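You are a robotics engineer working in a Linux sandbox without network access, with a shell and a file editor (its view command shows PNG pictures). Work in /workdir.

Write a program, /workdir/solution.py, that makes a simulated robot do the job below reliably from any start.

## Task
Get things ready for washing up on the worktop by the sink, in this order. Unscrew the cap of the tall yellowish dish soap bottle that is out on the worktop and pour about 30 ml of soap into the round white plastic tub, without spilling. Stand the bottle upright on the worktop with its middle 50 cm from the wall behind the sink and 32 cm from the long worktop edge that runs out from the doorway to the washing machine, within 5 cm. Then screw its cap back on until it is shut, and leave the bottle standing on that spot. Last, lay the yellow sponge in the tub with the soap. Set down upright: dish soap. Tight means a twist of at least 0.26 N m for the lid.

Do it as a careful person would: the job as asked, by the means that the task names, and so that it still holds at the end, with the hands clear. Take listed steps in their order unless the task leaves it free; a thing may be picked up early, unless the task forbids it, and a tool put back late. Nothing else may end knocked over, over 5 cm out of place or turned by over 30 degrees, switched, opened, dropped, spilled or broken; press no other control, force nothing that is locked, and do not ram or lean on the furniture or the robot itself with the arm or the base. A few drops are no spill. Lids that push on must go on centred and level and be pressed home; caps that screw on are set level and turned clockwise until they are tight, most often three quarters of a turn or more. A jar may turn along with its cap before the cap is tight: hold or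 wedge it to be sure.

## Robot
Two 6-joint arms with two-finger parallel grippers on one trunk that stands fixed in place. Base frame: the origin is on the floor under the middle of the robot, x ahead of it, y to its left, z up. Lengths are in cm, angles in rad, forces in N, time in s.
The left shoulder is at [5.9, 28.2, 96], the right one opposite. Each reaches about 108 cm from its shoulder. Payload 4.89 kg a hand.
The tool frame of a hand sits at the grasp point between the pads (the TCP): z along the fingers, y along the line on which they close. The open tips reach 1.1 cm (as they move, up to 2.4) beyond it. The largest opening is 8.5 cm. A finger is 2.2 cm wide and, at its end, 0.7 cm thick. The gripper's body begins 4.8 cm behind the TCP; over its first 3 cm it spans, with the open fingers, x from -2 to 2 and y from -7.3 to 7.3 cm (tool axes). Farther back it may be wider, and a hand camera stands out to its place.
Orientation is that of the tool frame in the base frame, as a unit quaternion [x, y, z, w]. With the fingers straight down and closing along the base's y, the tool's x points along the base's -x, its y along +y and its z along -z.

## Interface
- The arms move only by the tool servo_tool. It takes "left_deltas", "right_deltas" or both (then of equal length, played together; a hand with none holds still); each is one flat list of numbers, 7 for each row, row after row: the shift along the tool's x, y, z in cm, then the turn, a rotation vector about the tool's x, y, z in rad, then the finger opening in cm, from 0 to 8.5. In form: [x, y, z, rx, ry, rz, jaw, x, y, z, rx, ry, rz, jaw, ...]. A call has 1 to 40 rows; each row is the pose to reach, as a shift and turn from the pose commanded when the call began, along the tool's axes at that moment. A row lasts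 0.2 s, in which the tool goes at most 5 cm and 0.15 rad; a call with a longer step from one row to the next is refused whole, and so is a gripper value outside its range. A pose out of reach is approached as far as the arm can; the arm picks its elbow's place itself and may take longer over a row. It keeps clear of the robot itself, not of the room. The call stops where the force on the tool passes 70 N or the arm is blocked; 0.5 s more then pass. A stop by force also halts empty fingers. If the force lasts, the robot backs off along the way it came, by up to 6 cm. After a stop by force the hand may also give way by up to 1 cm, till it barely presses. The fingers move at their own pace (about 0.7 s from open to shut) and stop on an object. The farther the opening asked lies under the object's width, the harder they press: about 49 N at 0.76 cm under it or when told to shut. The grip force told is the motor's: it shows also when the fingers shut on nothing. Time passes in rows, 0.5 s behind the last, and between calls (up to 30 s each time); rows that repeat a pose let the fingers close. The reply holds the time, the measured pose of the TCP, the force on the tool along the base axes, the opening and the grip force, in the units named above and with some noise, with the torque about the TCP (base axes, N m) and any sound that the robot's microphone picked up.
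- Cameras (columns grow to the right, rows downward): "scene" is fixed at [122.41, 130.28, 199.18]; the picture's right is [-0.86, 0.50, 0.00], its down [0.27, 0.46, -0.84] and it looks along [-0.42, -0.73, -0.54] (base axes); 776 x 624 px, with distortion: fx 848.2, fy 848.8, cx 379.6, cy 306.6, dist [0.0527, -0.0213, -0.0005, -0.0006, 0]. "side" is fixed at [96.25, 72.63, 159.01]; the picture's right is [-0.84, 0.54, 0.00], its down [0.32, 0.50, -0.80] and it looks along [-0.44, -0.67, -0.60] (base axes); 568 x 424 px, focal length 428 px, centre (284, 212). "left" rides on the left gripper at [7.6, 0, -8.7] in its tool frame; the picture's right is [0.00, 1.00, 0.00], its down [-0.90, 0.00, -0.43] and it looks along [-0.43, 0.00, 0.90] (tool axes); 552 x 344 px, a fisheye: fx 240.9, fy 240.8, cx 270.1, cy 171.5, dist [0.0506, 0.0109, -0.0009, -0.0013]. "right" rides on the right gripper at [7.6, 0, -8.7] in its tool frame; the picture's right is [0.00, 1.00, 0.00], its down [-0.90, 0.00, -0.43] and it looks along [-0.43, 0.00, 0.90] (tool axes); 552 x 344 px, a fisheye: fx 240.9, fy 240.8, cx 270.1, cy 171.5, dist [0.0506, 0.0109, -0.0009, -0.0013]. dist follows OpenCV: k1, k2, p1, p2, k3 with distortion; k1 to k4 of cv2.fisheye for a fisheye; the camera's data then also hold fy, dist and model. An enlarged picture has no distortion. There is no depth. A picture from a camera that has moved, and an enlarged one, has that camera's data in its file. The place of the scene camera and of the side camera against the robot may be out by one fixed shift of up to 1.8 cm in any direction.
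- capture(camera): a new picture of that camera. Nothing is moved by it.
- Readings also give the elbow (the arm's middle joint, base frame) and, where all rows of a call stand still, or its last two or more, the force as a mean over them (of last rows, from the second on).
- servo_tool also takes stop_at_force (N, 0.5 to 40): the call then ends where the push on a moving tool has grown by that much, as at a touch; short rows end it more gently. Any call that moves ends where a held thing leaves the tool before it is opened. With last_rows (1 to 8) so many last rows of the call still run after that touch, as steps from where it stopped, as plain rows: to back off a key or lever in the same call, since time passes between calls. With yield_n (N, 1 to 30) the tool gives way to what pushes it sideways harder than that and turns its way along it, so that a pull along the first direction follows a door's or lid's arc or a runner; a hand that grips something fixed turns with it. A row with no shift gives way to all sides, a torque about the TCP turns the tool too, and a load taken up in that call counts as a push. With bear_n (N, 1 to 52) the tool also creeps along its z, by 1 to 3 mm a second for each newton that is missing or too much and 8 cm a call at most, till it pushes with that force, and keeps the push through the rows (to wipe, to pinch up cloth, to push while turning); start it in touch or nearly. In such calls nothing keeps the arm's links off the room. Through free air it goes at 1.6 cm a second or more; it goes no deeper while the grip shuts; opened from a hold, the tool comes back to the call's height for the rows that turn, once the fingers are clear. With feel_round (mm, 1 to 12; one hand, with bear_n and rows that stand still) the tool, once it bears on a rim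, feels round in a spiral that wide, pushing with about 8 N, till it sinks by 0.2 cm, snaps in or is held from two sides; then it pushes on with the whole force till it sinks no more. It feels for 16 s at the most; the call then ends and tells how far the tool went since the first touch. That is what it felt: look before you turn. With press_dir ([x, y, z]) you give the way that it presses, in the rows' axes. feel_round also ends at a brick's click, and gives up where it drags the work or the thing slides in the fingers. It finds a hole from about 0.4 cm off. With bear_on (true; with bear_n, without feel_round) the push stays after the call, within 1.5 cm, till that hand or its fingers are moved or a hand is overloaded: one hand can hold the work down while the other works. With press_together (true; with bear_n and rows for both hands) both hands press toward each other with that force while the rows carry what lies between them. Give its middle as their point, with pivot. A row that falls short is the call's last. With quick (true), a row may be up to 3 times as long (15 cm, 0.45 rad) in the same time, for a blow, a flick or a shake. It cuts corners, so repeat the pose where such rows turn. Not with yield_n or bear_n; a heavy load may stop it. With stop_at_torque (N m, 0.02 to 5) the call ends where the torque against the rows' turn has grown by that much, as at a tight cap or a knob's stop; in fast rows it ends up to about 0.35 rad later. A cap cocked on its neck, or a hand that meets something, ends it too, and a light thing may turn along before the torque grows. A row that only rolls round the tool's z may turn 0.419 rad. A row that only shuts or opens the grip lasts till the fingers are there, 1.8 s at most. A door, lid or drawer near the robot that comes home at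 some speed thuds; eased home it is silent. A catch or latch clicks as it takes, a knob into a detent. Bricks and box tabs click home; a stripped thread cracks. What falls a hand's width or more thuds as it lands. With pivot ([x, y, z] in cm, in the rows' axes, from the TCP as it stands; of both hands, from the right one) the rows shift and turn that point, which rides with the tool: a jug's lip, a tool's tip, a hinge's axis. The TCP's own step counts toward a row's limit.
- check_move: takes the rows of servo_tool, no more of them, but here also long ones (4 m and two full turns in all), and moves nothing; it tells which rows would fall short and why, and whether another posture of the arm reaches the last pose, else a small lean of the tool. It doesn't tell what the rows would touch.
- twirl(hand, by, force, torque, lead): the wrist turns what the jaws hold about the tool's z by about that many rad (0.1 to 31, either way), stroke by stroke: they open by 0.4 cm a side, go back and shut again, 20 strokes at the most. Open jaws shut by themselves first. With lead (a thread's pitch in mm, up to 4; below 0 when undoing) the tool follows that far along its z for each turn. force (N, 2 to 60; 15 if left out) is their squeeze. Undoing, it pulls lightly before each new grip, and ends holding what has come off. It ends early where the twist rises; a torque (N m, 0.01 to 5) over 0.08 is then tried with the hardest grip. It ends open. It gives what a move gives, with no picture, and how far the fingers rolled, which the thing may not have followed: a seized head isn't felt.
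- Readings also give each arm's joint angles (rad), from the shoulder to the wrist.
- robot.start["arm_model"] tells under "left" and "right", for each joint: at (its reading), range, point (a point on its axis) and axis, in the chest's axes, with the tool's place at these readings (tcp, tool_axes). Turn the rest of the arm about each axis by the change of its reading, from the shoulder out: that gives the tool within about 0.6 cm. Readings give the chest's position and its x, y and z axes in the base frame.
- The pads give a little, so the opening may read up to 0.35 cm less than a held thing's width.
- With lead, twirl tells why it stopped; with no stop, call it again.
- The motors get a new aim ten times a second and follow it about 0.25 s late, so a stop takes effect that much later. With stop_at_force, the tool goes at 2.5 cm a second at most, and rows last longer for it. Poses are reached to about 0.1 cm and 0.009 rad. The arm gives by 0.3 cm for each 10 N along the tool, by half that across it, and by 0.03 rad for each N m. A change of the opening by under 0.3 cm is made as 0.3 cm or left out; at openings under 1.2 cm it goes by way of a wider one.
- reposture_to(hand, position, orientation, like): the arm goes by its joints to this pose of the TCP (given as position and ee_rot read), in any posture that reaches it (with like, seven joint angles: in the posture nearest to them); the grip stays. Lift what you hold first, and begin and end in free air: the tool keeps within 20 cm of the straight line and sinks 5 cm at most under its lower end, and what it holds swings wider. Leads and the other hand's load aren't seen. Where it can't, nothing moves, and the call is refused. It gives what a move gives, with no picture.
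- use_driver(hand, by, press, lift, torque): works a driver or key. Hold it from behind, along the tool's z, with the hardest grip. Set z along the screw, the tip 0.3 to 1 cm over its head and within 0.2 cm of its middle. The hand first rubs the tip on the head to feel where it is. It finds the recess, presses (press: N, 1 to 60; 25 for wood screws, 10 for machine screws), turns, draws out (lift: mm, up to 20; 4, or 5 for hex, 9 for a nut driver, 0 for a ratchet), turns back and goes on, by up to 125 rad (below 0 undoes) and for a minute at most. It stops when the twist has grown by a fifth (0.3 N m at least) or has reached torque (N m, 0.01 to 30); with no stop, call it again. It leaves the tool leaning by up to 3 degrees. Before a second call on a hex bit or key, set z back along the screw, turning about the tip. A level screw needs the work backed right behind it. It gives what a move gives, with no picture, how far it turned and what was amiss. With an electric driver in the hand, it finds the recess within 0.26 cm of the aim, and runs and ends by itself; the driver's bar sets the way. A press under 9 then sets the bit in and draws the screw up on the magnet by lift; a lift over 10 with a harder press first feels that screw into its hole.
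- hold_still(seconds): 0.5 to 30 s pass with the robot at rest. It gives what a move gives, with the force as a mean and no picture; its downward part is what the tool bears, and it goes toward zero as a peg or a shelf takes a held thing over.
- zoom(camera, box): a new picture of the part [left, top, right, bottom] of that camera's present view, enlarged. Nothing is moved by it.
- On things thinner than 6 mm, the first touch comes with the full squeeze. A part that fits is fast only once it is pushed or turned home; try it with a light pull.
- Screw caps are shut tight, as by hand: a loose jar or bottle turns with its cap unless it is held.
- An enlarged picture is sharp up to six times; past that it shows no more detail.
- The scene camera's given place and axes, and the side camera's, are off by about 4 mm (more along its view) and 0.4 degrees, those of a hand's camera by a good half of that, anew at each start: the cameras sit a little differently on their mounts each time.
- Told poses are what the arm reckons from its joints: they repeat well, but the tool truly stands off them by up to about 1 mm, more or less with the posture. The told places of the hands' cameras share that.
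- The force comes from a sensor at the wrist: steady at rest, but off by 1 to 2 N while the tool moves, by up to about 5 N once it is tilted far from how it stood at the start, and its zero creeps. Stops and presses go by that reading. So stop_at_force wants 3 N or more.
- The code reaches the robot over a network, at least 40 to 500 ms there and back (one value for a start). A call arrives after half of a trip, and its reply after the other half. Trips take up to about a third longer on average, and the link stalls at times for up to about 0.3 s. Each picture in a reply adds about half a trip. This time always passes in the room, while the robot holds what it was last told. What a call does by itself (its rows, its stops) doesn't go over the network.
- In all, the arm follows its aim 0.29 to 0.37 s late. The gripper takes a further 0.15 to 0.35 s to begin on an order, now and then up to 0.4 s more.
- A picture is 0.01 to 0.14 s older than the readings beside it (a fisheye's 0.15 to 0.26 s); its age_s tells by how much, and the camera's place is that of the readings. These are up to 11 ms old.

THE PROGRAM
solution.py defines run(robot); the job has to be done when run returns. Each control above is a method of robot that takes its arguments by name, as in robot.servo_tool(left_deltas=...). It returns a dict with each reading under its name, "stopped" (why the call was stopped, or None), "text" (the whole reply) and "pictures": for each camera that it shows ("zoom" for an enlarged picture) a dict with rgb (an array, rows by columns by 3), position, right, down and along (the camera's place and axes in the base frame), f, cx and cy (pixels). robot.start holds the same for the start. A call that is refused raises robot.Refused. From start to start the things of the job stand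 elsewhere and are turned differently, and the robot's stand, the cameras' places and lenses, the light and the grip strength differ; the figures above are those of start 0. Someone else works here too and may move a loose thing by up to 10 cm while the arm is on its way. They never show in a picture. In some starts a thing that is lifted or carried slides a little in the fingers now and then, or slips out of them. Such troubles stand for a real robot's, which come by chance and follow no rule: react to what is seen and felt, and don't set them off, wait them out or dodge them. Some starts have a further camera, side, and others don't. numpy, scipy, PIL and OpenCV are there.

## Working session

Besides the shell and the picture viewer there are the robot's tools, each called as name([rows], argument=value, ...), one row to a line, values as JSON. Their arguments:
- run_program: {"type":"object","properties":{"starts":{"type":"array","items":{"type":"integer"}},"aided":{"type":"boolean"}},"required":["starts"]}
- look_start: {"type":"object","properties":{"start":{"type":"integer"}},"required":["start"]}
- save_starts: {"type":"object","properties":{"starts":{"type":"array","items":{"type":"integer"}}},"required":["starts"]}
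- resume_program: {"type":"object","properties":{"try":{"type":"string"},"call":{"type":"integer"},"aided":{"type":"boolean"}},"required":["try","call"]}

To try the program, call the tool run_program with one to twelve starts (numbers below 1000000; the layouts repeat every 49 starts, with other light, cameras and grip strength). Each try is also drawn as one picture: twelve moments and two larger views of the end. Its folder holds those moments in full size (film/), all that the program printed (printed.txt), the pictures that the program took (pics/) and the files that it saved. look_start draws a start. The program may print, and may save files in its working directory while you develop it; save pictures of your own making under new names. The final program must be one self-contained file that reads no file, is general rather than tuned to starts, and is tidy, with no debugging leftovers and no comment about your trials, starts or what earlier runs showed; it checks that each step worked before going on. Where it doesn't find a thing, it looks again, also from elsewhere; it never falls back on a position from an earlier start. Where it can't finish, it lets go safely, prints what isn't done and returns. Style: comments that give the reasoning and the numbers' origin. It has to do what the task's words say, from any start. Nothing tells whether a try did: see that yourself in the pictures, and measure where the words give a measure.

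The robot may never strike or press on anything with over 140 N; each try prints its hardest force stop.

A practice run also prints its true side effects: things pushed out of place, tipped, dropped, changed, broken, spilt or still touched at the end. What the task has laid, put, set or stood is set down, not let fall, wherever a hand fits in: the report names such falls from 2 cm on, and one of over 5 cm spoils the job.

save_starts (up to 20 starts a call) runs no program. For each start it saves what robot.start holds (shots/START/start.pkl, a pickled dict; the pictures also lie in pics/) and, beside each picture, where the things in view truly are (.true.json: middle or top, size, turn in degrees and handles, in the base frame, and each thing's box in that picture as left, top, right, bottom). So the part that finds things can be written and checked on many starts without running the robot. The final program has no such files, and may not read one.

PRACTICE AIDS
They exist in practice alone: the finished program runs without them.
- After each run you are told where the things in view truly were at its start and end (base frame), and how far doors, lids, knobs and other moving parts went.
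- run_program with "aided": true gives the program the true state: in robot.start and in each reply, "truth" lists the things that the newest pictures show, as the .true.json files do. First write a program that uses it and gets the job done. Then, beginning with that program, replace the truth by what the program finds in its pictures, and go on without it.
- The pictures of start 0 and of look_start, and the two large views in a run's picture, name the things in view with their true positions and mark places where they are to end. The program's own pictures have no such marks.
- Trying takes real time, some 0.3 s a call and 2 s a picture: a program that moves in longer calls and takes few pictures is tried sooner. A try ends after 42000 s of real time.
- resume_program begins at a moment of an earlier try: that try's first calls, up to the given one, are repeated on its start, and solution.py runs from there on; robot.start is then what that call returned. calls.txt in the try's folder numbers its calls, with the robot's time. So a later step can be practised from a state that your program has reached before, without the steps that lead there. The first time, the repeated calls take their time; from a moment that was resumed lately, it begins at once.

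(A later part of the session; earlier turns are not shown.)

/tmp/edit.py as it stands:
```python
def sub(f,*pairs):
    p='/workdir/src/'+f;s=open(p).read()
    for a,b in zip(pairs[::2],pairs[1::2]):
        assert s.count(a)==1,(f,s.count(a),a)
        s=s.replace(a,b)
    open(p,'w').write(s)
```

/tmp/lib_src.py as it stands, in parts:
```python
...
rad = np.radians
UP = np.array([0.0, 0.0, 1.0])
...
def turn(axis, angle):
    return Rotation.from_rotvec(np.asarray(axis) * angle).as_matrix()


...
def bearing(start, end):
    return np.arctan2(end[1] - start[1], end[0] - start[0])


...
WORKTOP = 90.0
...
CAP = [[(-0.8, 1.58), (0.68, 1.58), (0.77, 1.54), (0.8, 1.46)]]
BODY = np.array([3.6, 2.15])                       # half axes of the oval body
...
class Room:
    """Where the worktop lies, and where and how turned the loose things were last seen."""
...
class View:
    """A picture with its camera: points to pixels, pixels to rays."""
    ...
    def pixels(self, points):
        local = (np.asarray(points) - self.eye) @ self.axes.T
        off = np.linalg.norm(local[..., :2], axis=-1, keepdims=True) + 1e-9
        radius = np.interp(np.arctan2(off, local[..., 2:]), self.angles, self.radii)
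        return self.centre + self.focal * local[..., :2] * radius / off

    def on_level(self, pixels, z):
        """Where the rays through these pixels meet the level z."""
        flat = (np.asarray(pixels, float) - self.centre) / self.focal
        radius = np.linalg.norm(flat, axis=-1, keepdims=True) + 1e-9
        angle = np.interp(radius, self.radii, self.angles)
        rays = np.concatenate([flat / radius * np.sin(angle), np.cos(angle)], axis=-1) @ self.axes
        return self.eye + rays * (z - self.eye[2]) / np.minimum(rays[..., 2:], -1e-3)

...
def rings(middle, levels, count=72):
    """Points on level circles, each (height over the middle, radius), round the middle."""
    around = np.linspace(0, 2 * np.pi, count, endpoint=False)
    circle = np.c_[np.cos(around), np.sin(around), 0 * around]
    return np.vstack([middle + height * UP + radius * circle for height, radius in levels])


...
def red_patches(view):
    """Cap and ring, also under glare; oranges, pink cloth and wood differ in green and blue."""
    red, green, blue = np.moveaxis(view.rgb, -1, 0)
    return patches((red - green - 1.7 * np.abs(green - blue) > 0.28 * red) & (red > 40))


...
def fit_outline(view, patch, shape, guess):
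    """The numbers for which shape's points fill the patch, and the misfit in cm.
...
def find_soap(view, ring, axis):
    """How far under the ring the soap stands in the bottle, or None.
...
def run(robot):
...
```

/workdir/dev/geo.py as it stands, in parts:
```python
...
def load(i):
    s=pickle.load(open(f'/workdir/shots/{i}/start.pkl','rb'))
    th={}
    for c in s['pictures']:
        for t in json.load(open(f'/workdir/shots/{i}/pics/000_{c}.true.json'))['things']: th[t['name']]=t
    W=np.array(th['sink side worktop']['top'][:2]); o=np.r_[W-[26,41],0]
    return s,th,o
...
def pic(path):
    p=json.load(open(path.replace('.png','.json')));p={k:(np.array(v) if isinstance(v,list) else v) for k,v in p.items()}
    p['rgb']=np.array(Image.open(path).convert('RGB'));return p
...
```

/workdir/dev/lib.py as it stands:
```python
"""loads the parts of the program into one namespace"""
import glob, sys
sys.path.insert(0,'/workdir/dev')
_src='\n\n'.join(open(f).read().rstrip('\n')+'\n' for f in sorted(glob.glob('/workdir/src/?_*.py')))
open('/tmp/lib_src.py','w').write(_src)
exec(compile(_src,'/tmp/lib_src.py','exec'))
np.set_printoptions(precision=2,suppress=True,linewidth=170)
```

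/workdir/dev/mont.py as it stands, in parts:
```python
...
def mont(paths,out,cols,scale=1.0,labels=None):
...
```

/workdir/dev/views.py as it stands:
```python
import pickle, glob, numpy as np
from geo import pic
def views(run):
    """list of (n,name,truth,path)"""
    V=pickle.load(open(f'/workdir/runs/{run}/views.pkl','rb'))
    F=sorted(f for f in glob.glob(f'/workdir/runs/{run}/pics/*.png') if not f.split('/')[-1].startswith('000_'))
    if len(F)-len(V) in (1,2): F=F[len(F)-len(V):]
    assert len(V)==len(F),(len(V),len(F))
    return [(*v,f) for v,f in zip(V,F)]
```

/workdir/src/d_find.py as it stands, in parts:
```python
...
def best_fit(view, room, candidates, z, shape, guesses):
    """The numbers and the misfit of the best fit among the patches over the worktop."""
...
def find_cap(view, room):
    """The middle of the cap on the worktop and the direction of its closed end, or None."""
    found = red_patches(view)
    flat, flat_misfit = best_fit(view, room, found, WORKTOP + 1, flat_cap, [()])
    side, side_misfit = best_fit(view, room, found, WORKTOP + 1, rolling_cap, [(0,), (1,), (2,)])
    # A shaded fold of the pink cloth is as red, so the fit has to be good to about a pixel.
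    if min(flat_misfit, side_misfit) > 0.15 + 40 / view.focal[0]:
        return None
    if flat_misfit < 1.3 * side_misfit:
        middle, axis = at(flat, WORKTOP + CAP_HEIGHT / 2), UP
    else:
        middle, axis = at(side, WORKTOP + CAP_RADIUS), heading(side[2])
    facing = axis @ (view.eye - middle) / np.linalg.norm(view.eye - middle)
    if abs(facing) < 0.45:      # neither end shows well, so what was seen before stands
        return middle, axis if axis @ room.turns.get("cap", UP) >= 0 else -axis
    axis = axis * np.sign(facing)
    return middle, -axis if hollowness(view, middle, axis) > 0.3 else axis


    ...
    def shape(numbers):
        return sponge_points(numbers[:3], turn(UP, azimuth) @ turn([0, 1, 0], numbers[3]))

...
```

View /tmp/m.png

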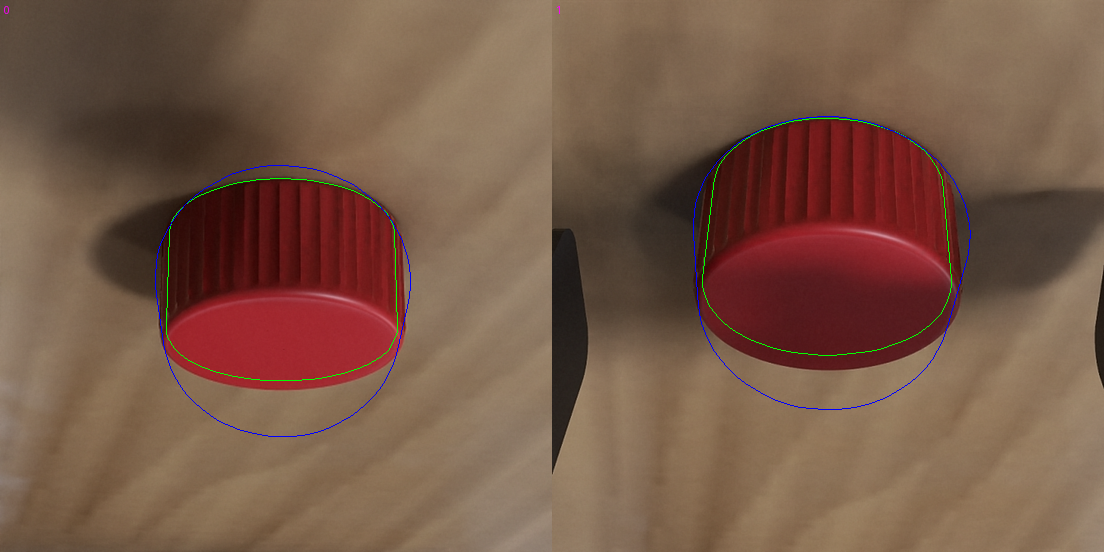

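```bash
cd /workdir; cat > dev/t_depth.py <<'E'
import sys,glob,os,re,pickle; sys.path.insert(0,'/workdir/dev')
from lib import *
from views import views; from geo import pic
from multiprocessing import Pool
def one(run):
    L=open(f'/workdir/runs/{run}/log.txt').read()
    N={int(m[1]):np.array(m[2].split(),float) for m in re.finditer(r'#(\d+) note cap (?:err \[.*?\] )?\[(.*?)\]',L)}
    out=[]
    for n,name,tr,f in views(run):
        if n in N and name=='zoom':
            v=View(pic(f));P=red_patches(v)
            if not P: continue
            x,m=fit_outline(v,P[0],lambda n:rings(n,CAP[0]),N[n])
            if m<.03: out.append(np.linalg.norm(v.on_level(v.pixels(x),90.8)-v.eye)-np.linalg.norm(x-v.eye))
    sz=[float(m[1].split()[2]) for m in re.finditer(r'note sponge (?:err \[.*?\] )?\[(.*?)\]',L)]
    return run,np.round(out,2),sz
runs=[os.path.basename(d) for d in sorted(glob.glob('/workdir/runs/*')) if os.path.basename(d)[:3] in sys.argv[1:]]
for r in sorted(Pool(2).map(one,runs),key=lambda r:np.median(r[1]) if len(r[1]) else 9): print(*r)
E
python3 dev/t_depth.py 019 027 028 034 035 | cut -c1-150
```

```text
035_start271 [-0.76 -0.73 -1.   -0.79 -0.76 -1.  ] [90.89, 92.22, 91.08, 92.23, 92.5]
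027_start106 [-0.57 -0.5  -0.71] [92.11, 92.97]
028_start106 [-0.54 -0.52 -0.75] [92.16, 92.93, 91.67, 92.85, 92.74]
028_start110 [-0.44 -0.46 -0.69] [92.01, 92.87, 92.05, 92.83, 92.68]
027_start110 [-0.44] [92.13, 92.87]
034_start169 [-0.44 -0.44 -0.67] [92.27, 92.79, 92.13, 92.74, 92.73]
034_start174 [-0.44 -0.33 -0.59] [91.23, 92.84, 91.08, 92.8, 92.71]
034_start182 [-0.43 -0.42 -0.56] [92.01, 92.92, 92.1, 93.0, 92.84]
019_start31 [-0.3  -0.35 -0.48] [90.16, 92.88, 91.07, 92.83, 92.68]
028_start118 [-0.27 -0.27 -0.46] [91.02, 92.61, 91.29, 92.58, 92.77]
027_start115 [-0.25 -0.19 -0.3 ] [92.04, 92.9, 91.84, 92.92, 92.95]
027_start118 [-0.25] [91.11, 92.55]
019_start11 [-0.2  -0.22 -0.32] [91.82, 92.77, 91.57, 92.76, 92.99]
034_start177 [-0.09 -0.2  -0.3 ] [91.98, 92.99, 91.9, 93.03, 93.06]
034_start176 [-0.13 -0.17 -0.2  -0.12 -0.15 -0.25] [92.22, 93.31, 92.23, 93.3, 92.87]
019_start23 [-0.13 -0.15 -0.31] [91.6, 92.91, 91.69, 92.95, 93.07]
027_start111 [-0.15 -0.06 -0.25] [91.59, 92.9, 91.49, 92.82, 92.96]
035_start270 [-0.14 -0.15 -0.18] [91.25, 92.84, 90.99, 92.95, 92.96]
035_start254 [-0.11 -0.1  -0.25] [92.27, 93.03, 92.6, 93.03, 92.89]
035_start281 [-0.04 -0.08 -0.15] [92.05, 93.04, 91.96, 93.05, 92.95]
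035_start282 [-0.08 -0.02 -0.14] [92.4, 93.05, 91.78, 93.03, 93.1]
034_start166 [-0.05 -0.03 -0.08] [92.15, 93.34, 91.93, 93.37, 93.11]
019_start15 [ 0.   -0.03  0.02] [91.7, 92.9, 91.7, 92.97, 92.96]
019_start26 [ 0.16  0.   -0.15] [91.91, 93.04, 91.96, 93.04, 93.03]
027_start114 [ 0.04  0.   -0.17] [92.13, 93.14, 91.85, 93.11, 93.02]
034_start172 [-0.    0.02 -0.04] [91.62, 92.87, 91.63, 92.88, 92.94]
035_start272 [ 0.1   0.02 -0.01  0.03  0.05 -0.02] [92.14, 93.18, 91.88, 93.1, 93.12]
027_start101 [0.03 0.04 0.04] [92.25, 93.18, 91.98, 93.15, 93.18]
019_start1 [0.05 0.11 0.06] [92.44, 93.46, 92.57, 93.5, 93.24]
034_start175 [0.11 0.08 0.02] [91.93, 92.92, 91.5, 92.91, 93.03]
035_start274 [0.25 0.16 0.1 ] [91.89, 93.25, 91.78, 93.29, 93.19]
034_start168 [0.22 0.23 0.31] [92.22, 93.17, 92.09, 93.2, 93.31]
027_start103 [0.27 0.24 0.18] [92.14, 93.21, 91.83, 93.18, 93.14]
027_start108 [0.26 0.27 0.26] [92.05, 93.24, 92.2, 93.23, 93.21]
035_start245 [0.41 0.26 0.27] [92.12, 93.19, 91.93, 93.22, 93.23]
028_start6 [0.29 0.31 0.25] [92.48, 93.56, 92.24, 93.54, 93.22]
019_start24 [0.3  0.29 0.3 ] [91.41, 93.03, 91.52, 93.08, 93.23]
019_start51 [0.33 0.33 0.38] [92.16, 93.35, 91.95, 93.32, 93.24]
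027_start102 [0.34 0.31 0.4 ] [92.43, 93.36, 92.33, 93.41, 93.27]
035_start269 [0.4  0.34 0.3  0.34 0.35 0.35 0.47] [92.09, 93.37, 92.25, 93.48, 93.39]
034_start181 [0.39 0.38 0.31] [92.96, 93.5, 92.17, 93.47, 93.31]
027_start105 [0.41 0.38 0.45] [92.35, 93.31, 92.02, 93.33, 93.4]
035_start283 [0.47 0.39 0.42] [92.38, 93.26, 91.58, 93.23, 93.51]
027_start112 [0.43 0.45 0.4 ] [92.12, 93.0, 92.36, 93.0, 93.28]
035_start284 [0.47 0.43 0.43] [92.42, 93.33, 92.2, 93.25, 93.34]
034_start180 [0.49 0.43 0.45] [92.33, 93.49, 92.58, 93.53, 93.36]
034_start179 [0.46 0.5  0.47] [92.36, 93.63, 92.18, 93.59, 93.37]
035_start263 [0.77 1.05 0.91 1.08 0.95 0.95 0.97] [92.1, 93.66, 91.48, 93.65, 93.53]
```

```bash
cd /workdir; cat > dev/t_cap2.py <<'E'
import sys,glob,os,re,pickle; sys.path.insert(0,'/workdir/dev')
import lib
from lib import *
from views import views; from geo import pic, load
from multiprocessing import Pool
def one(run):
    try: L=open(f'/workdir/runs/{run}/log.txt').read();V=views(run)
    except Exception as e: return []
    st=int(run.split('start')[1])%49;room=Room(load(st)[2],0)
    asked={int(m[1]) for m in re.finditer(r'#(\d+) note cap',L)}
    out=[]
    for n,name,tr,f in V:
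        if not(n in asked or f.endswith('left.png')): continue
        v=View(pic(f));mis=[];bf=lib.best_fit
        def g(*a): r=bf(*a);mis.append(round(float(r[1]),3));return r
        lib.best_fit=g;r=find_cap(v,room);lib.best_fit=bf
        out.append((run,n,name,n in asked,tr.get('lid'),r,mis,round(v.focal[0]),f))
    return out
runs=[os.path.basename(d) for d in sorted(glob.glob('/workdir/runs/*')) if '019'<=os.path.basename(d)[:3]<='035']
pickle.dump(sum(Pool(2).map(one,runs),[]),open(sys.argv[1],'wb'))
E
export OMP_NUM_THREADS=1; time python3 dev/t_cap2.py /tmp/cap_old.pkl
python3 - <<'E'
import sys; sys.path.insert(0,'/tmp')
from edit import sub
sub('d_find.py','''    found = red_patches(view)
    flat, flat_misfit = best_fit(view, room, found, WORKTOP + 1, flat_cap, [()])
    side, side_misfit = best_fit(view, room, found, WORKTOP + 1, rolling_cap, [(0,), (1,), (2,)])
''','''    def fit(shape, guesses):
        # The camera's place may be out by about 1 cm along its view. That changes the cap's
        # size in the picture as much as its lie does, so a last number makes up for it.
        def seen(numbers):
            points = shape(numbers)
            ray = points.mean(axis=0) - view.eye
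            return points + 1.3 * np.tanh(numbers[-1]) * ray / np.linalg.norm(ray)

        return best_fit(view, room, red_patches(view), WORKTOP + 1, seen, guesses)

    flat, flat_misfit = fit(flat_cap, [(0,)])
    side, side_misfit = fit(rolling_cap, [(0, 0), (1, 0), (2, 0)])
''')
E
time python3 dev/t_cap2.py /tmp/cap_new.pkl
cat > /tmp/b.py <<'E'
import pickle,numpy as np
np.set_printoptions(precision=2,suppress=True)
O,N=(pickle.load(open(f'/tmp/cap_{k}.pkl','rb')) for k in('old','new'))
eo,en=[],[]
for o,n in zip(O,N):
    t=o[4];a,b=o[5],n[5]
    on=t is not None and t['centre'][2]<93
    if on and a and b: eo.append(np.hypot(*(a[0]-t['centre'])[:2]));en.append(np.hypot(*(b[0]-t['centre'])[:2]))
    if (a is None)!=(b is None) or a and b and (a[1]@b[1]<.9 or np.linalg.norm(a[0]-b[0])>.4): print('DIFF',*o[:4],t and (t['centre'],t.get('tilt')),'\n    ',a,o[6],'\n    ',b,n[6],o[7])
    elif b and t and (not on or np.hypot(*(b[0]-t['centre'])[:2])>.8): print('FALSE',*o[:4],t['centre'],b,n[6],o[7])
print(len(O),len(eo),np.percentile(eo,[50,90,99]),np.percentile(en,[50,90,99]))
for nm,S in(('old',O),('new',N)):
  for z in(True,False):
    m=[min(x[6]) for x in S if x[5] and (x[7]>300)==z];r=[max(x[6])/min(x[6]) for x in S if x[5] and (x[7]>300)==z];no=sorted(min(x[6]) for x in S if not x[5] and (x[7]>300)==z)
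    print(nm,'zoom' if z else 'wide',len(m),np.percentile(m,[50,90,99,100]),'ratio',np.percentile(r,[0,5,25,50]),'rejected',no[:8])
E
python3 /tmp/b.py
```

```text
DIFF 021_start26 32 capture False ([71.0, 39.5, 91.6], 90) 
     (array([71.05, 39.67, 91.6 ]), array([-0.47,  0.88,  0.  ])) [0.142, 0.044] 
     (array([71.08, 39.62, 91.6 ]), array([ 0.47, -0.88,  0.  ])) [0.14, 0.016] 241
DIFF 025_start26 39 zoom True ([70.9, 39.2, 91.6], 90) 
     (array([71.08, 39.29, 91.6 ]), array([ 0.45, -0.89,  0.  ])) [0.178, 0.009] 
     (array([71.05, 39.35, 91.6 ]), array([-0.45,  0.89,  0.  ])) [0.133, 0.009] 1323
FALSE 025_start26 67 capture False [61.1, 34.6, 115.7] (array([65.15, 37.91, 90.8 ]), array([-0., -0., -1.])) [0.033, 0.132] 241
FALSE 025_start26 69 capture True [61.1, 34.6, 115.7] (array([65.14, 37.92, 90.8 ]), array([-0., -0., -1.])) [0.035, 0.12] 241
FALSE 025_start26 70 zoom True [61.1, 34.6, 115.7] (array([65.21, 37.99, 90.8 ]), array([-0., -0., -1.])) [0.009, 0.184] 1831
FALSE 025_start26 72 zoom True [61.1, 34.6, 115.7] (array([65.16, 37.97, 90.8 ]), array([-0., -0., -1.])) [0.004, 0.185] 1296
FALSE 025_start26 75 zoom True [61.1, 34.6, 115.7] (array([65.2 , 37.95, 90.8 ]), array([-0., -0., -1.])) [0.005, 0.251] 991
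FALSE 025_start26 288 capture True [57.2, 6.0, 91.6] (array([111.11, -27.96,  90.8 ]), array([0., 0., 1.])) [0.183, 0.371] 241
FALSE 026_start15 158 capture False [78.0, 37.7, 91.9] (array([78.58, 40.24, 90.8 ]), array([-0., -0., -1.])) [0.104, 0.157] 241
FALSE 026_start15 160 capture True [78.0, 37.7, 91.9] (array([78.54, 40.22, 90.8 ]), array([-0., -0., -1.])) [0.122, 0.173] 241
FALSE 026_start15 161 zoom True [78.0, 37.7, 91.9] (array([78.59, 40.29, 90.8 ]), array([-0., -0., -1.])) [0.052, 0.223] 312
FALSE 026_start15 172 zoom True [78.0, 37.7, 91.9] (array([78.54, 40.2 , 90.8 ]), array([-0., -0., -1.])) [0.041, 0.059] 2059
FALSE 026_start15 184 zoom True [78.0, 37.7, 91.9] (array([78.55, 40.23, 90.8 ]), array([-0., -0., -1.])) [0.037, 0.061] 2059
FALSE 026_start15 196 zoom True [78.0, 37.7, 91.9] (array([78.58, 40.24, 90.8 ]), array([-0., -0., -1.])) [0.04, 0.066] 2059
FALSE 026_start15 208 zoom True [78.0, 37.7, 91.9] (array([78.59, 40.24, 90.8 ]), array([-0., -0., -1.])) [0.036, 0.067] 2059
FALSE 026_start15 220 zoom True [78.0, 37.7, 91.9] (array([78.58, 40.24, 90.8 ]), array([-0., -0., -1.])) [0.041, 0.068] 2059
FALSE 027_start106 157 capture True [62.6, 38.6, 93.8] (array([ 65.58, -32.4 ,  91.6 ]), array([-0.99,  0.11,  0.  ])) [0.419, 0.113] 241
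DIFF 028_start6 140 capture False ([80.1, 4.9, 111.6], 0) 
     None [0.373, 0.323] 
     (array([ 60.6 , -21.85,  91.6 ]), array([ 0.98, -0.21,  0.  ])) [0.482, 0.264] 241
FALSE 029_start110 2 capture False [57.8, 40.0, 90.8] (array([56.62, 39.43, 91.6 ]), array([-0.86,  0.51,  0.  ])) [0.207, 0.14] 241
DIFF 029_start110 4 capture False ([57.8, 40.0, 90.8], 0) 
     (array([56.51, 39.37, 91.6 ]), array([-0.81,  0.58,  0.  ])) [0.226, 0.164] 
     (array([57.35, 39.44, 90.8 ]), array([0., 0., 1.])) [0.16, 0.127] 241
FALSE 030_start110 2 capture False [57.8, 40.0, 90.8] (array([56.63, 39.43, 91.6 ]), array([-0.86,  0.5 ,  0.  ])) [0.206, 0.141] 241
DIFF 030_start110 4 capture False ([57.8, 40.0, 90.8], 0) 
     (array([56.52, 39.37, 91.6 ]), array([-0.82,  0.57,  0.  ])) [0.226, 0.161] 
     (array([57.36, 39.44, 90.8 ]), array([0., 0., 1.])) [0.159, 0.127] 241
FALSE 030_start110 100 capture False [57.8, 40.0, 90.8] (array([57.15, 39.4 , 90.8 ]), array([0., 0., 1.])) [0.145, 0.114] 241
FALSE 031_start6 5 capture True [65.2, 33.7, 90.8] (array([64.87, 32.94, 91.6 ]), array([-0.81, -0.59, -0.  ])) [0.127, 0.091] 241
FALSE 031_start6 74 capture True [61.7, 8.8, 91.6] (array([63.14, 10.46, 90.8 ]), array([0., 0., 1.])) [0.054, 0.153] 241
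FALSE 031_start6 75 zoom True [61.7, 8.8, 91.6] (array([63.32, 10.62, 90.8 ]), array([-0., -0., -1.])) [0.008, 0.157] 2059
FALSE 031_start6 77 zoom True [61.7, 8.8, 91.6] (array([63.2 , 10.92, 90.8 ]), array([-0., -0., -1.])) [0.006, 0.177] 1296
FALSE 031_start6 80 zoom True [61.7, 8.8, 91.6] (array([63.15, 10.89, 90.8 ]), array([-0., -0., -1.])) [0.004, 0.231] 976
FALSE 034_start172 161 capture False [85.0, 10.3, 111.6] (array([111.35,   3.74,  90.8 ]), array([0., 0., 1.])) [0.232, 0.268] 241
DIFF 035_start263 49 zoom True None 
     (array([64.88, 50.33, 91.6 ]), array([-0.97, -0.25, -0.  ])) [0.098, 0.069] 
     (array([65.74, 50.48, 90.8 ]), array([0., 0., 1.])) [0.007, 0.037] 1296
DIFF 035_start263 85 zoom True None 
     (array([65.01, 50.39, 91.6 ]), array([-1.  , -0.07, -0.  ])) [0.178, 0.131] 
     (array([66.06, 50.52, 90.8 ]), array([0., 0., 1.])) [0.006, 0.085] 975
DIFF 035_start263 91 zoom True None 
     (array([64.99, 50.39, 91.6 ]), array([-1.  , -0.08, -0.  ])) [0.183, 0.126] 
     (array([66.05, 50.54, 90.8 ]), array([0., 0., 1.])) [0.006, 0.104] 975
DIFF 035_start263 97 zoom True None 
     (array([65.01, 50.4 , 91.6 ]), array([-1.  , -0.09, -0.  ])) [0.186, 0.125] 
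     (array([66.08, 50.55, 90.8 ]), array([0., 0., 1.])) [0.005, 0.105] 967
830 301 [0.23 0.37 2.66] [0.24 0.39 2.61]
old zoom 303 [0.02 0.07 0.13 0.16] ratio [1.18 1.74 3.47 7.95] rejected [0.23, 2.01, inf]
old wide 62 [0.07 0.18 0.27 0.29] ratio [1.05 1.16 1.42 2.31] rejected [0.323, 0.324, 0.324, 0.352, 0.364, 0.384, 0.384, 0.388]
new zoom 303 [0.01 0.02 0.04 0.05] ratio [1.44 3.9  5.2  7.4 ] rejected [0.209, 1.933, inf]
new wide 63 [0.04 0.13 0.24 0.26] ratio [1.13 1.17 1.92 2.79] rejected [0.323, 0.332, 0.348, 0.349, 0.352, 0.352, 0.368, 0.374]
real	2m30.821s
user	4m42.260s
sys	0m0.607s

real	6m22.329s
user	11m59.656s
sys	0m0.419s
```

```bash
cd /workdir; python3 - <<'E'
import sys; sys.path.insert(0,'/tmp')
from edit import sub
sub('d_find.py','> 0.15 + 40 / view.focal[0]:','> 0.1 + 35 / view.focal[0]:')
E
for r in 270 284; do grep -n -E "find_soap|find_round|dip ->|gauge" runs/035_start$r/log.txt | head -14 | cut -c1-160; done; cat > /tmp/a.py <<'E'
import sys,re; sys.path.insert(0,'/workdir/dev')
from lib import *
from views import views; from mont import mont; from geo import pic
ims=[];lab=[]
for r in sys.argv[1:]:
    L=open(f'/workdir/runs/{r}/log.txt').read()
    for m in re.finditer(r'find_round -> \[(.*?)\] \[(.*?)\]\n\s+find_soap -> (\S+)\n#(\d+)',L):
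        v=[v for v in views(r) if v[0]==int(m[4])][0];p=pic(v[3]);V=View(p);im=p['rgb'].copy()
        ring=np.array(m[1].split(),float);l=rad(np.array(m[2].split(),float));ax=np.r_[l,1]
        im=np.clip((im-np.percentile(im,1))*255/(np.percentile(im,99)-np.percentile(im,1)),0,255).astype(np.uint8)
        a=rad(np.linspace(-70,70,9));arc=np.c_[np.cos(a),np.sin(a),0*a]*[*(BODY-.1),0]@turn(UP,bearing([0,0],V.axes[2])).T
        for q in V.pixels(ring-float(m[3])*ax+arc): cv2.circle(im,tuple(q.astype(int)),2,(255,0,0),-1)
        ims.append(im);lab.append(f'{r} {float(m[3]):.2f}')
mont(ims,'/tmp/m.png',3,0.8,lab)
E
python3 /tmp/a.py 035_start270 035_start284 035_start263
```

```text
94:      find_round -> [ 79.81   5.02 118.34] [0. 0.]
96:      find_soap -> 11.919999999999884
97:#70 154s gauge -> 246.7439999999976
103:#75 171s dip -> True
105:      find_round -> [ 79.94   5.41 118.49] [-1.1 -0.8]
107:      find_soap -> 13.239999999999856
108:#78 173s gauge -> 274.067999999997
117:#84 190s dip -> True
119:      find_round -> [ 80.48   5.79 118.48] [1.3 0.3]
121:      find_soap -> 13.299999999999855
122:#87 192s gauge -> 275.309999999997
127:      find_round -> [ 84.95  10.62 113.22] [-0.1  0.1]
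153:      find_round -> [ 85.38  10.76 110.22] [ 0.2 -1.1]
154:      find_round -> [ 85.06  10.81 114.1 ] [0.4 0.9]
94:      find_round -> [ 44.44   2.01 118.1 ] [ 0.  -0.1]
96:      find_soap -> 10.21999999999992
97:#70 145s gauge -> 211.55399999999835
103:#75 161s dip -> True
105:      find_round -> [ 44.07   1.73 118.45] [0.3 0.2]
107:      find_soap -> 11.099999999999902
108:#78 163s gauge -> 229.76999999999796
117:#84 179s dip -> True
119:      find_round -> [ 44.44   2.47 118.49] [-0.2  0.1]
121:      find_soap -> 11.959999999999884
122:#87 181s gauge -> 247.5719999999976
127:      find_round -> [ 75.16  10.9  113.18] [-0.1  0.2]
153:      find_round -> [ 74.59  10.63 110.6 ] [-0.2 -1.1]
154:      find_round -> [ 75.03  10.98 114.45] [-0.2  1.1]Traceback (most recent call last):
  File "/tmp/a.py", line 14, in <module>
    mont(ims,'/tmp/m.png',3,0.8,lab)
    ~~~~^^^^^^^^^^^^^^^^^^^^^^^^^^^^
  File "/workdir/dev/mont.py", line 5, in mont
    w=max(i.width for i in ims);h=max(i.height for i in ims)
ValueError: max() iterable argument is empty
```

View /tmp/m.png

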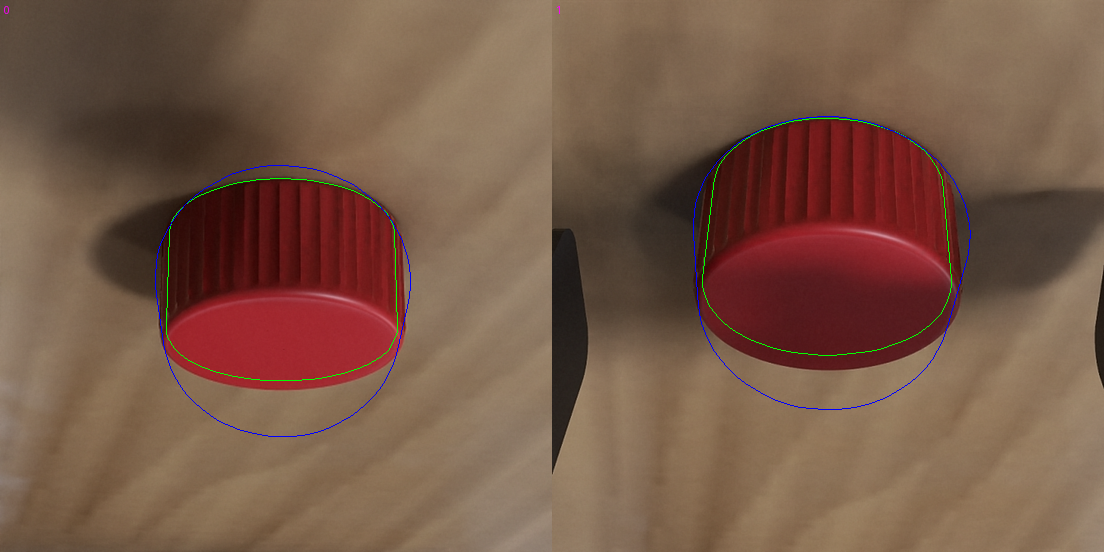

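```bash
cd /workdir; sed -i 's/\\\]\\n\\s+find_soap/\\]\\n.*\\n\\s+find_soap/' /tmp/a.py; cp /tmp/a.py dev/t_soapview.py; python3 dev/t_soapview.py 035_start270 035_start284 035_start263
```

```text
(no output)
```

View /tmp/m.png

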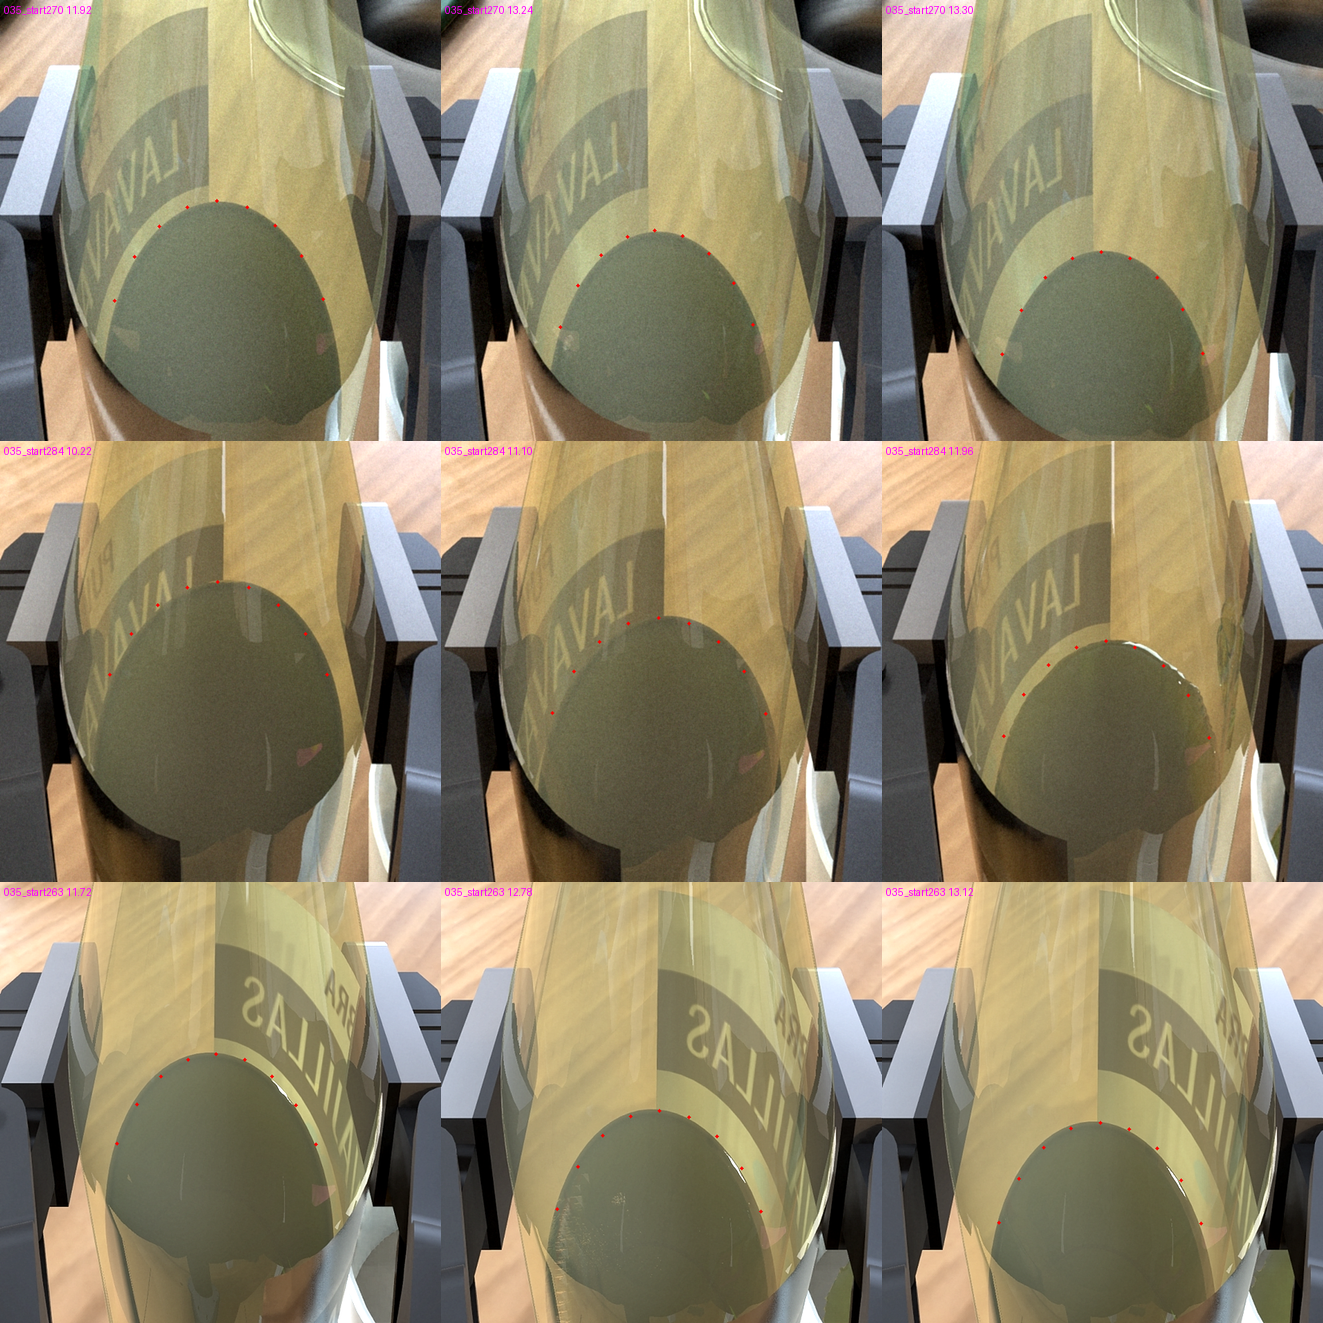

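```bash
cd /workdir; cat > dev/t_lean.py <<'E'
import sys,re,glob,os; sys.path.insert(0,'/workdir/dev')
from lib import *
from views import views; from geo import pic
from multiprocessing import Pool
def one(r):
    L=open(f'/workdir/runs/{r}/log.txt').read();W={v[0]:v for v in views(r)};a=[];b=[];ln=[];held=None
    for m in re.finditer(r'find_round -> \[(.*?)\] \[(.*?)\]\n.*\n\s+find_soap -> (\S+)\n#(\d+)',L):
        V=View(pic(W[int(m[4])][3]))
        ring=np.array(m[1].split(),float);l=rad(np.array(m[2].split(),float));ax=np.r_[l,1]
        if held is None: held=UP@V.axes.T
        d=np.degrees(np.linalg.norm(np.cross(held@V.axes,ax)));ln.append(d)
        if d>2.5: held=ax@V.axes.T
        a.append(float(m[3]));b.append(find_soap(V,ring,held@V.axes) or np.nan)
    return r,(np.array(a[1:])-a[:1])*20.7,(np.array(b[1:])-b[:1])*20.7,np.array(ln),a[:1],re.findall(r'Done, with (\d+)',open(f'/workdir/runs/{r}/printed.txt').read())
runs=[os.path.basename(d) for d in sorted(glob.glob('/workdir/runs/*')) if os.path.basename(d)[:3] in sys.argv[1:]]
np.set_printoptions(precision=1)
R=Pool(2).map(one,runs)
for r in sorted(R,key=lambda r:r[4]): print(*r[:4],np.round(r[4],1),r[5])
for k in(1,2): x=[r[k][0] for r in R if len(r[k]) and r[0]>'034'];print(np.median(x),np.std(x))
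E
OMP_NUM_THREADS=1 python3 dev/t_lean.py 019 027 028 034 035
```

```text
027_start110 [] [] [] [] []
027_start118 [] [] [] [] []
019_start31 [14.9 23.2 28.2] [14.9 22.8 27.7] [0.5 0.5 0.5 0.6] [9.5] ['28']
035_start274 [17.8 31. ] [18.6 30.6] [0.5 0.4 0.4] [9.6] ['31']
027_start112 [17.4 31. ] [16.6 31. ] [0.4 0.4 0.4] [9.6] ['31']
028_start110 [15.7 28.6] [15.7 28.2] [0.4 0.3 0.3] [9.6] ['29']
027_start114 [17.  30.6] [17.  30.6] [0.4 0.3 0.3] [9.8] ['31']
019_start1 [19.5 22.4 32.3] [27.3 30.6 40.2] [2.5 2.6 0.1 0.1] [9.9] ['32']
028_start6 [15.7 29. ] [ 9.1 21.1] [0.8 2.3 2.2] [9.9] ['29']
027_start115 [15.7 27.3] [ 9.9 21.9] [1.9 3.  0.2] [10.] ['27']
034_start180 [19.5 31. ] [19.  30.2] [1.5 1.6 1.7] [10.2] ['31']
034_start177 [19.5 29.8] [15.7 31.9] [0.7 1.3 2.8] [10.2] ['30']
035_start284 [18.2 36. ] [17.8 36.4] [0.1 0.1 0. ] [10.2] ['31']
019_start15 [15.3 22.4 29.8] [15.3 18.2 25.7] [0.8 0.8 1.6 1.6] [10.2] ['30']
019_start24 [14.9 22.4 28.2] [15.3 12.4 18.6] [0.7 0.7 1.7 1.6] [10.3] ['28']
034_start174 [20.3 27.7] [18.6 25.3] [0.1 0.3 0.7] [10.4] ['28']
019_start26 [23.6 19. ] [22.8 19.9] [0.8 0.8 0.9] [10.6] ['31']
034_start181 [18.6 29.8] [13.2 23.6] [0.9 2.2 2.2] [10.6] ['30']
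034_start179 [18.2 28.6] [17.8 29. ] [0.6 0.6 0.5] [10.6] ['29']
034_start172 [19.  29.4] [18.6 30.2] [0.4 0.4 0.3] [10.6] ['29']
027_start108 [24.4 36. ] [24.8 37.3] [0.9 0.8 0.8] [10.7] ['32']
035_start271 [19.5 31.5] [17.8 25.3] [0.5 0.3 1. ] [10.7] ['31']
034_start182 [18.2 28.6] [18.6 29. ] [0.1 0.2 0.1] [11.] ['29']
035_start254 [18.2 30.6] [19.  30.6] [1.  1.1 1. ] [11.] ['31']
035_start281 [17.8 31. ] [17.8 30.6] [0.1 0.1 0.1] [11.1] ['31']
034_start166 [17.4 29. ] [16.6 28.2] [1.  1.1 1. ] [11.1] ['29']
035_start245 [18.6 29. ] [18.6 29. ] [0.8 0.8 0.8] [11.3] ['29']
019_start23 [15.3 23.2 30.2] [15.7 15.3 29.4] [0.3 0.2 1.3 2.9] [11.4] ['30']
028_start118 [17.8 28.6] [17.  28.2] [0.6 0.6 0.6] [11.6] ['29']
027_start106 [22.8 32.7] [21.1 33.5] [0.6 0.7 2.9] [11.6] []
028_start106 [16.6 36. ] [12.8 38.1] [0.7 0.7 4. ] [11.6] ['32']
035_start263 [21.9 29. ] [20.7 29. ] [3.5 0.1 0.1] [11.7] ['29']
027_start101 [17.  29.4] [17.8 29.8] [0.  0.  0.1] [11.7] ['29']
035_start272 [19.  30.2] [19.  30.2] [0.1 0.1 0. ] [11.7] ['30']
035_start270 [27.3 28.6] [20.7 27.7] [0.  1.2 0. ] [11.9] ['29']
019_start11 [15.7 24.  26.9 28.2] [13.2 19.9 24.  24.8] [0.1 0.5 0.7 0.6 0.5] [12.] ['28']
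034_start168 [18.2 28.2] [17.8 26.9] [1.3 1.4 1.3] [12.] ['28']
027_start111 [15.7 30.2] [12.8 26.1] [0.3 4.5 0.2] [12.] ['30']
035_start282 [18.2 28.2] [18.6 29. ] [0.3 0.4 0.5] [12.1] ['28']
034_start176 [18.2 27.7] [17.8 26.5] [0.9 0.9 0.8] [12.1] ['28']
027_start103 [17.8 28.2] [ 6.6 27.7] [0.6 2.  3.4] [12.2] ['28']
019_start51 [15.7 22.4 26.9 29.8] [15.7 18.6 15.7 17.8] [0.1 0.1 0.7 2.  2. ] [12.2] ['30']
034_start169 [19.5 30.6] [19.5 28.2] [0.5 0.6 0.4] [12.3] ['31']
027_start105 [15.3 29.8] [15.7 30.6] [0.4 0.3 0.3] [12.3] ['30']
035_start269 [19.  31.5] [18.2 28.6] [1.6 1.7 1.8] [12.3] ['31']
035_start283 [19.5 29.8] [18.6 28.6] [0.2 0.2 0.2] [12.4] ['30']
034_start175 [17.8 30.6] [19.9 34.4] [1.5 1.5 1.4] [12.4] ['31']
027_start102 [16.1 27.7] [14.1 24.4] [2. 2. 2.] [12.6] ['28']
18.6299999999996 1.9537481285979104
18.6299999999996 1.5054022718196967
```

```bash
cd /workdir; sed -n 1,30p runs/035_start282/log.txt | cut -c1-170; grep -n -B4 -A22 "put_cap_down !!" runs/035_start282/log.txt | cut -c1-200; cat > /tmp/a.py <<'E'
import sys; sys.path.insert(0,'/workdir/dev')
from views import views; from mont import mont
a=[v for v in views('035_start282') if v[0] in (6,10,12,14,16,172)]+[v for v in views('035_start269') if v[0] in (6,10,197)]
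mont([v[3] for v in a],'/tmp/m.png',3,0.85,[str(v[:2]) for v in a])
E
python3 /tmp/a.py
```

```text
   #1 4.9 |l [29.98, 37.97, 127.95] F[0.4, -0.9, 0.1] T[0.13, 0.07, 0.0] w8.53 g0.1 
   #2 8.1 |r [23.99, 8.96, 125.96] F[1.0, -0.7, -1.0] T[0.14, 0.17, 0.08] w8.53 g0.1 
   #3 10.8 |l [29.98, 37.98, 127.96] F[0.2, -0.9, -0.1] T[0.12, 0.03, 0.0] w8.53 g0.0 |r [28.02, 12.01, 125.99] F[0.7, -1.3, -3.0] T[0.42, 0.06, 0.14] w8.53 g0.1 
   #4 14.2 |r [37.87, -12.07, 112.03] F[-0.7, -0.2, -3.4] T[0.23, -0.39, 0.01] w8.53 g0.1 
   #5 18.1 |l [50.13, 13.04, 132.33] F[0.8, 0.0, 0.0] T[0.02, 0.09, 0.0] w8.53 g0.0 
   #6 note bottle NOT FOUND
   #6 note tub [65.55  0.57 97.  ] [0. 0. 1.]
   #7 note tub [65.35  0.67 97.  ] [0. 0. 1.]
   #7 note sponge [ 65.5  -34.97  92.4 ] 1.62
   #8 note sponge [ 64.92 -33.49  93.05] 1.57
   #9 22.1 |l [58.73, 2.7, 120.76] F[0.3, 0.0, -0.7] T[-0.05, 0.01, -0.05] w8.53 g0.0 
   #10 note bottle NOT FOUND
   #11 26.5 |l [47.1, 36.98, 126.47] F[0.6, -0.5, -0.1] T[0.1, 0.04, 0.04] w8.53 g0.0 
   #12 note bottle NOT FOUND
   #13 30.5 |l [63.33, 8.36, 122.32] F[1.5, -0.6, -0.9] T[0.06, 0.13, -0.01] w8.53 g0.0 
   #14 note bottle NOT FOUND
   #15 33.9 |l [67.67, 34.27, 122.22] F[0.6, 0.0, -0.3] T[-0.05, 0.07, -0.08] w8.53 g0.1 
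   #16 note bottle [ 73.97  20.14 111.5 ] 2.27
   #17 note bottle [ 73.88  20.38 111.5 ] 2.27
#17 34s search -> None
#17 34s survey -> None
   #18 36.7 |l [71.44, 21.18, 118.61] F[0.9, -0.7, -1.3] T[0.08, 0.06, 0.01] w6.51 g0.0 
   #19 note bottle [ 73.83  20.34 111.5 ] 2.23
#19 37s hover -> None
   #20 note tub [65.35  0.57 97.  ] [0. 0. 1.]
#20 37s plan_carry -> (np.float64(-1.0472718737043663), np.float64(0.42905361530992336), array([ 73.83,  20.34, 111.5 ]))
   #21 40.3 |l [72.51, 22.59, 118.71] F[0.3, -0.9, -0.9] T[0.05, 0.02, -0.03] w6.51 g0.1 
   #22 note bottle [ 73.83  20.4  111.5 ] 2.27
#22 40s hover -> None
   #23 43.6 |l [73.6, 20.85, 113.04] F[0.6, 0.0, -0.6] T[-0.06, 0.08, -0.05] w6.51 g0.0 
```

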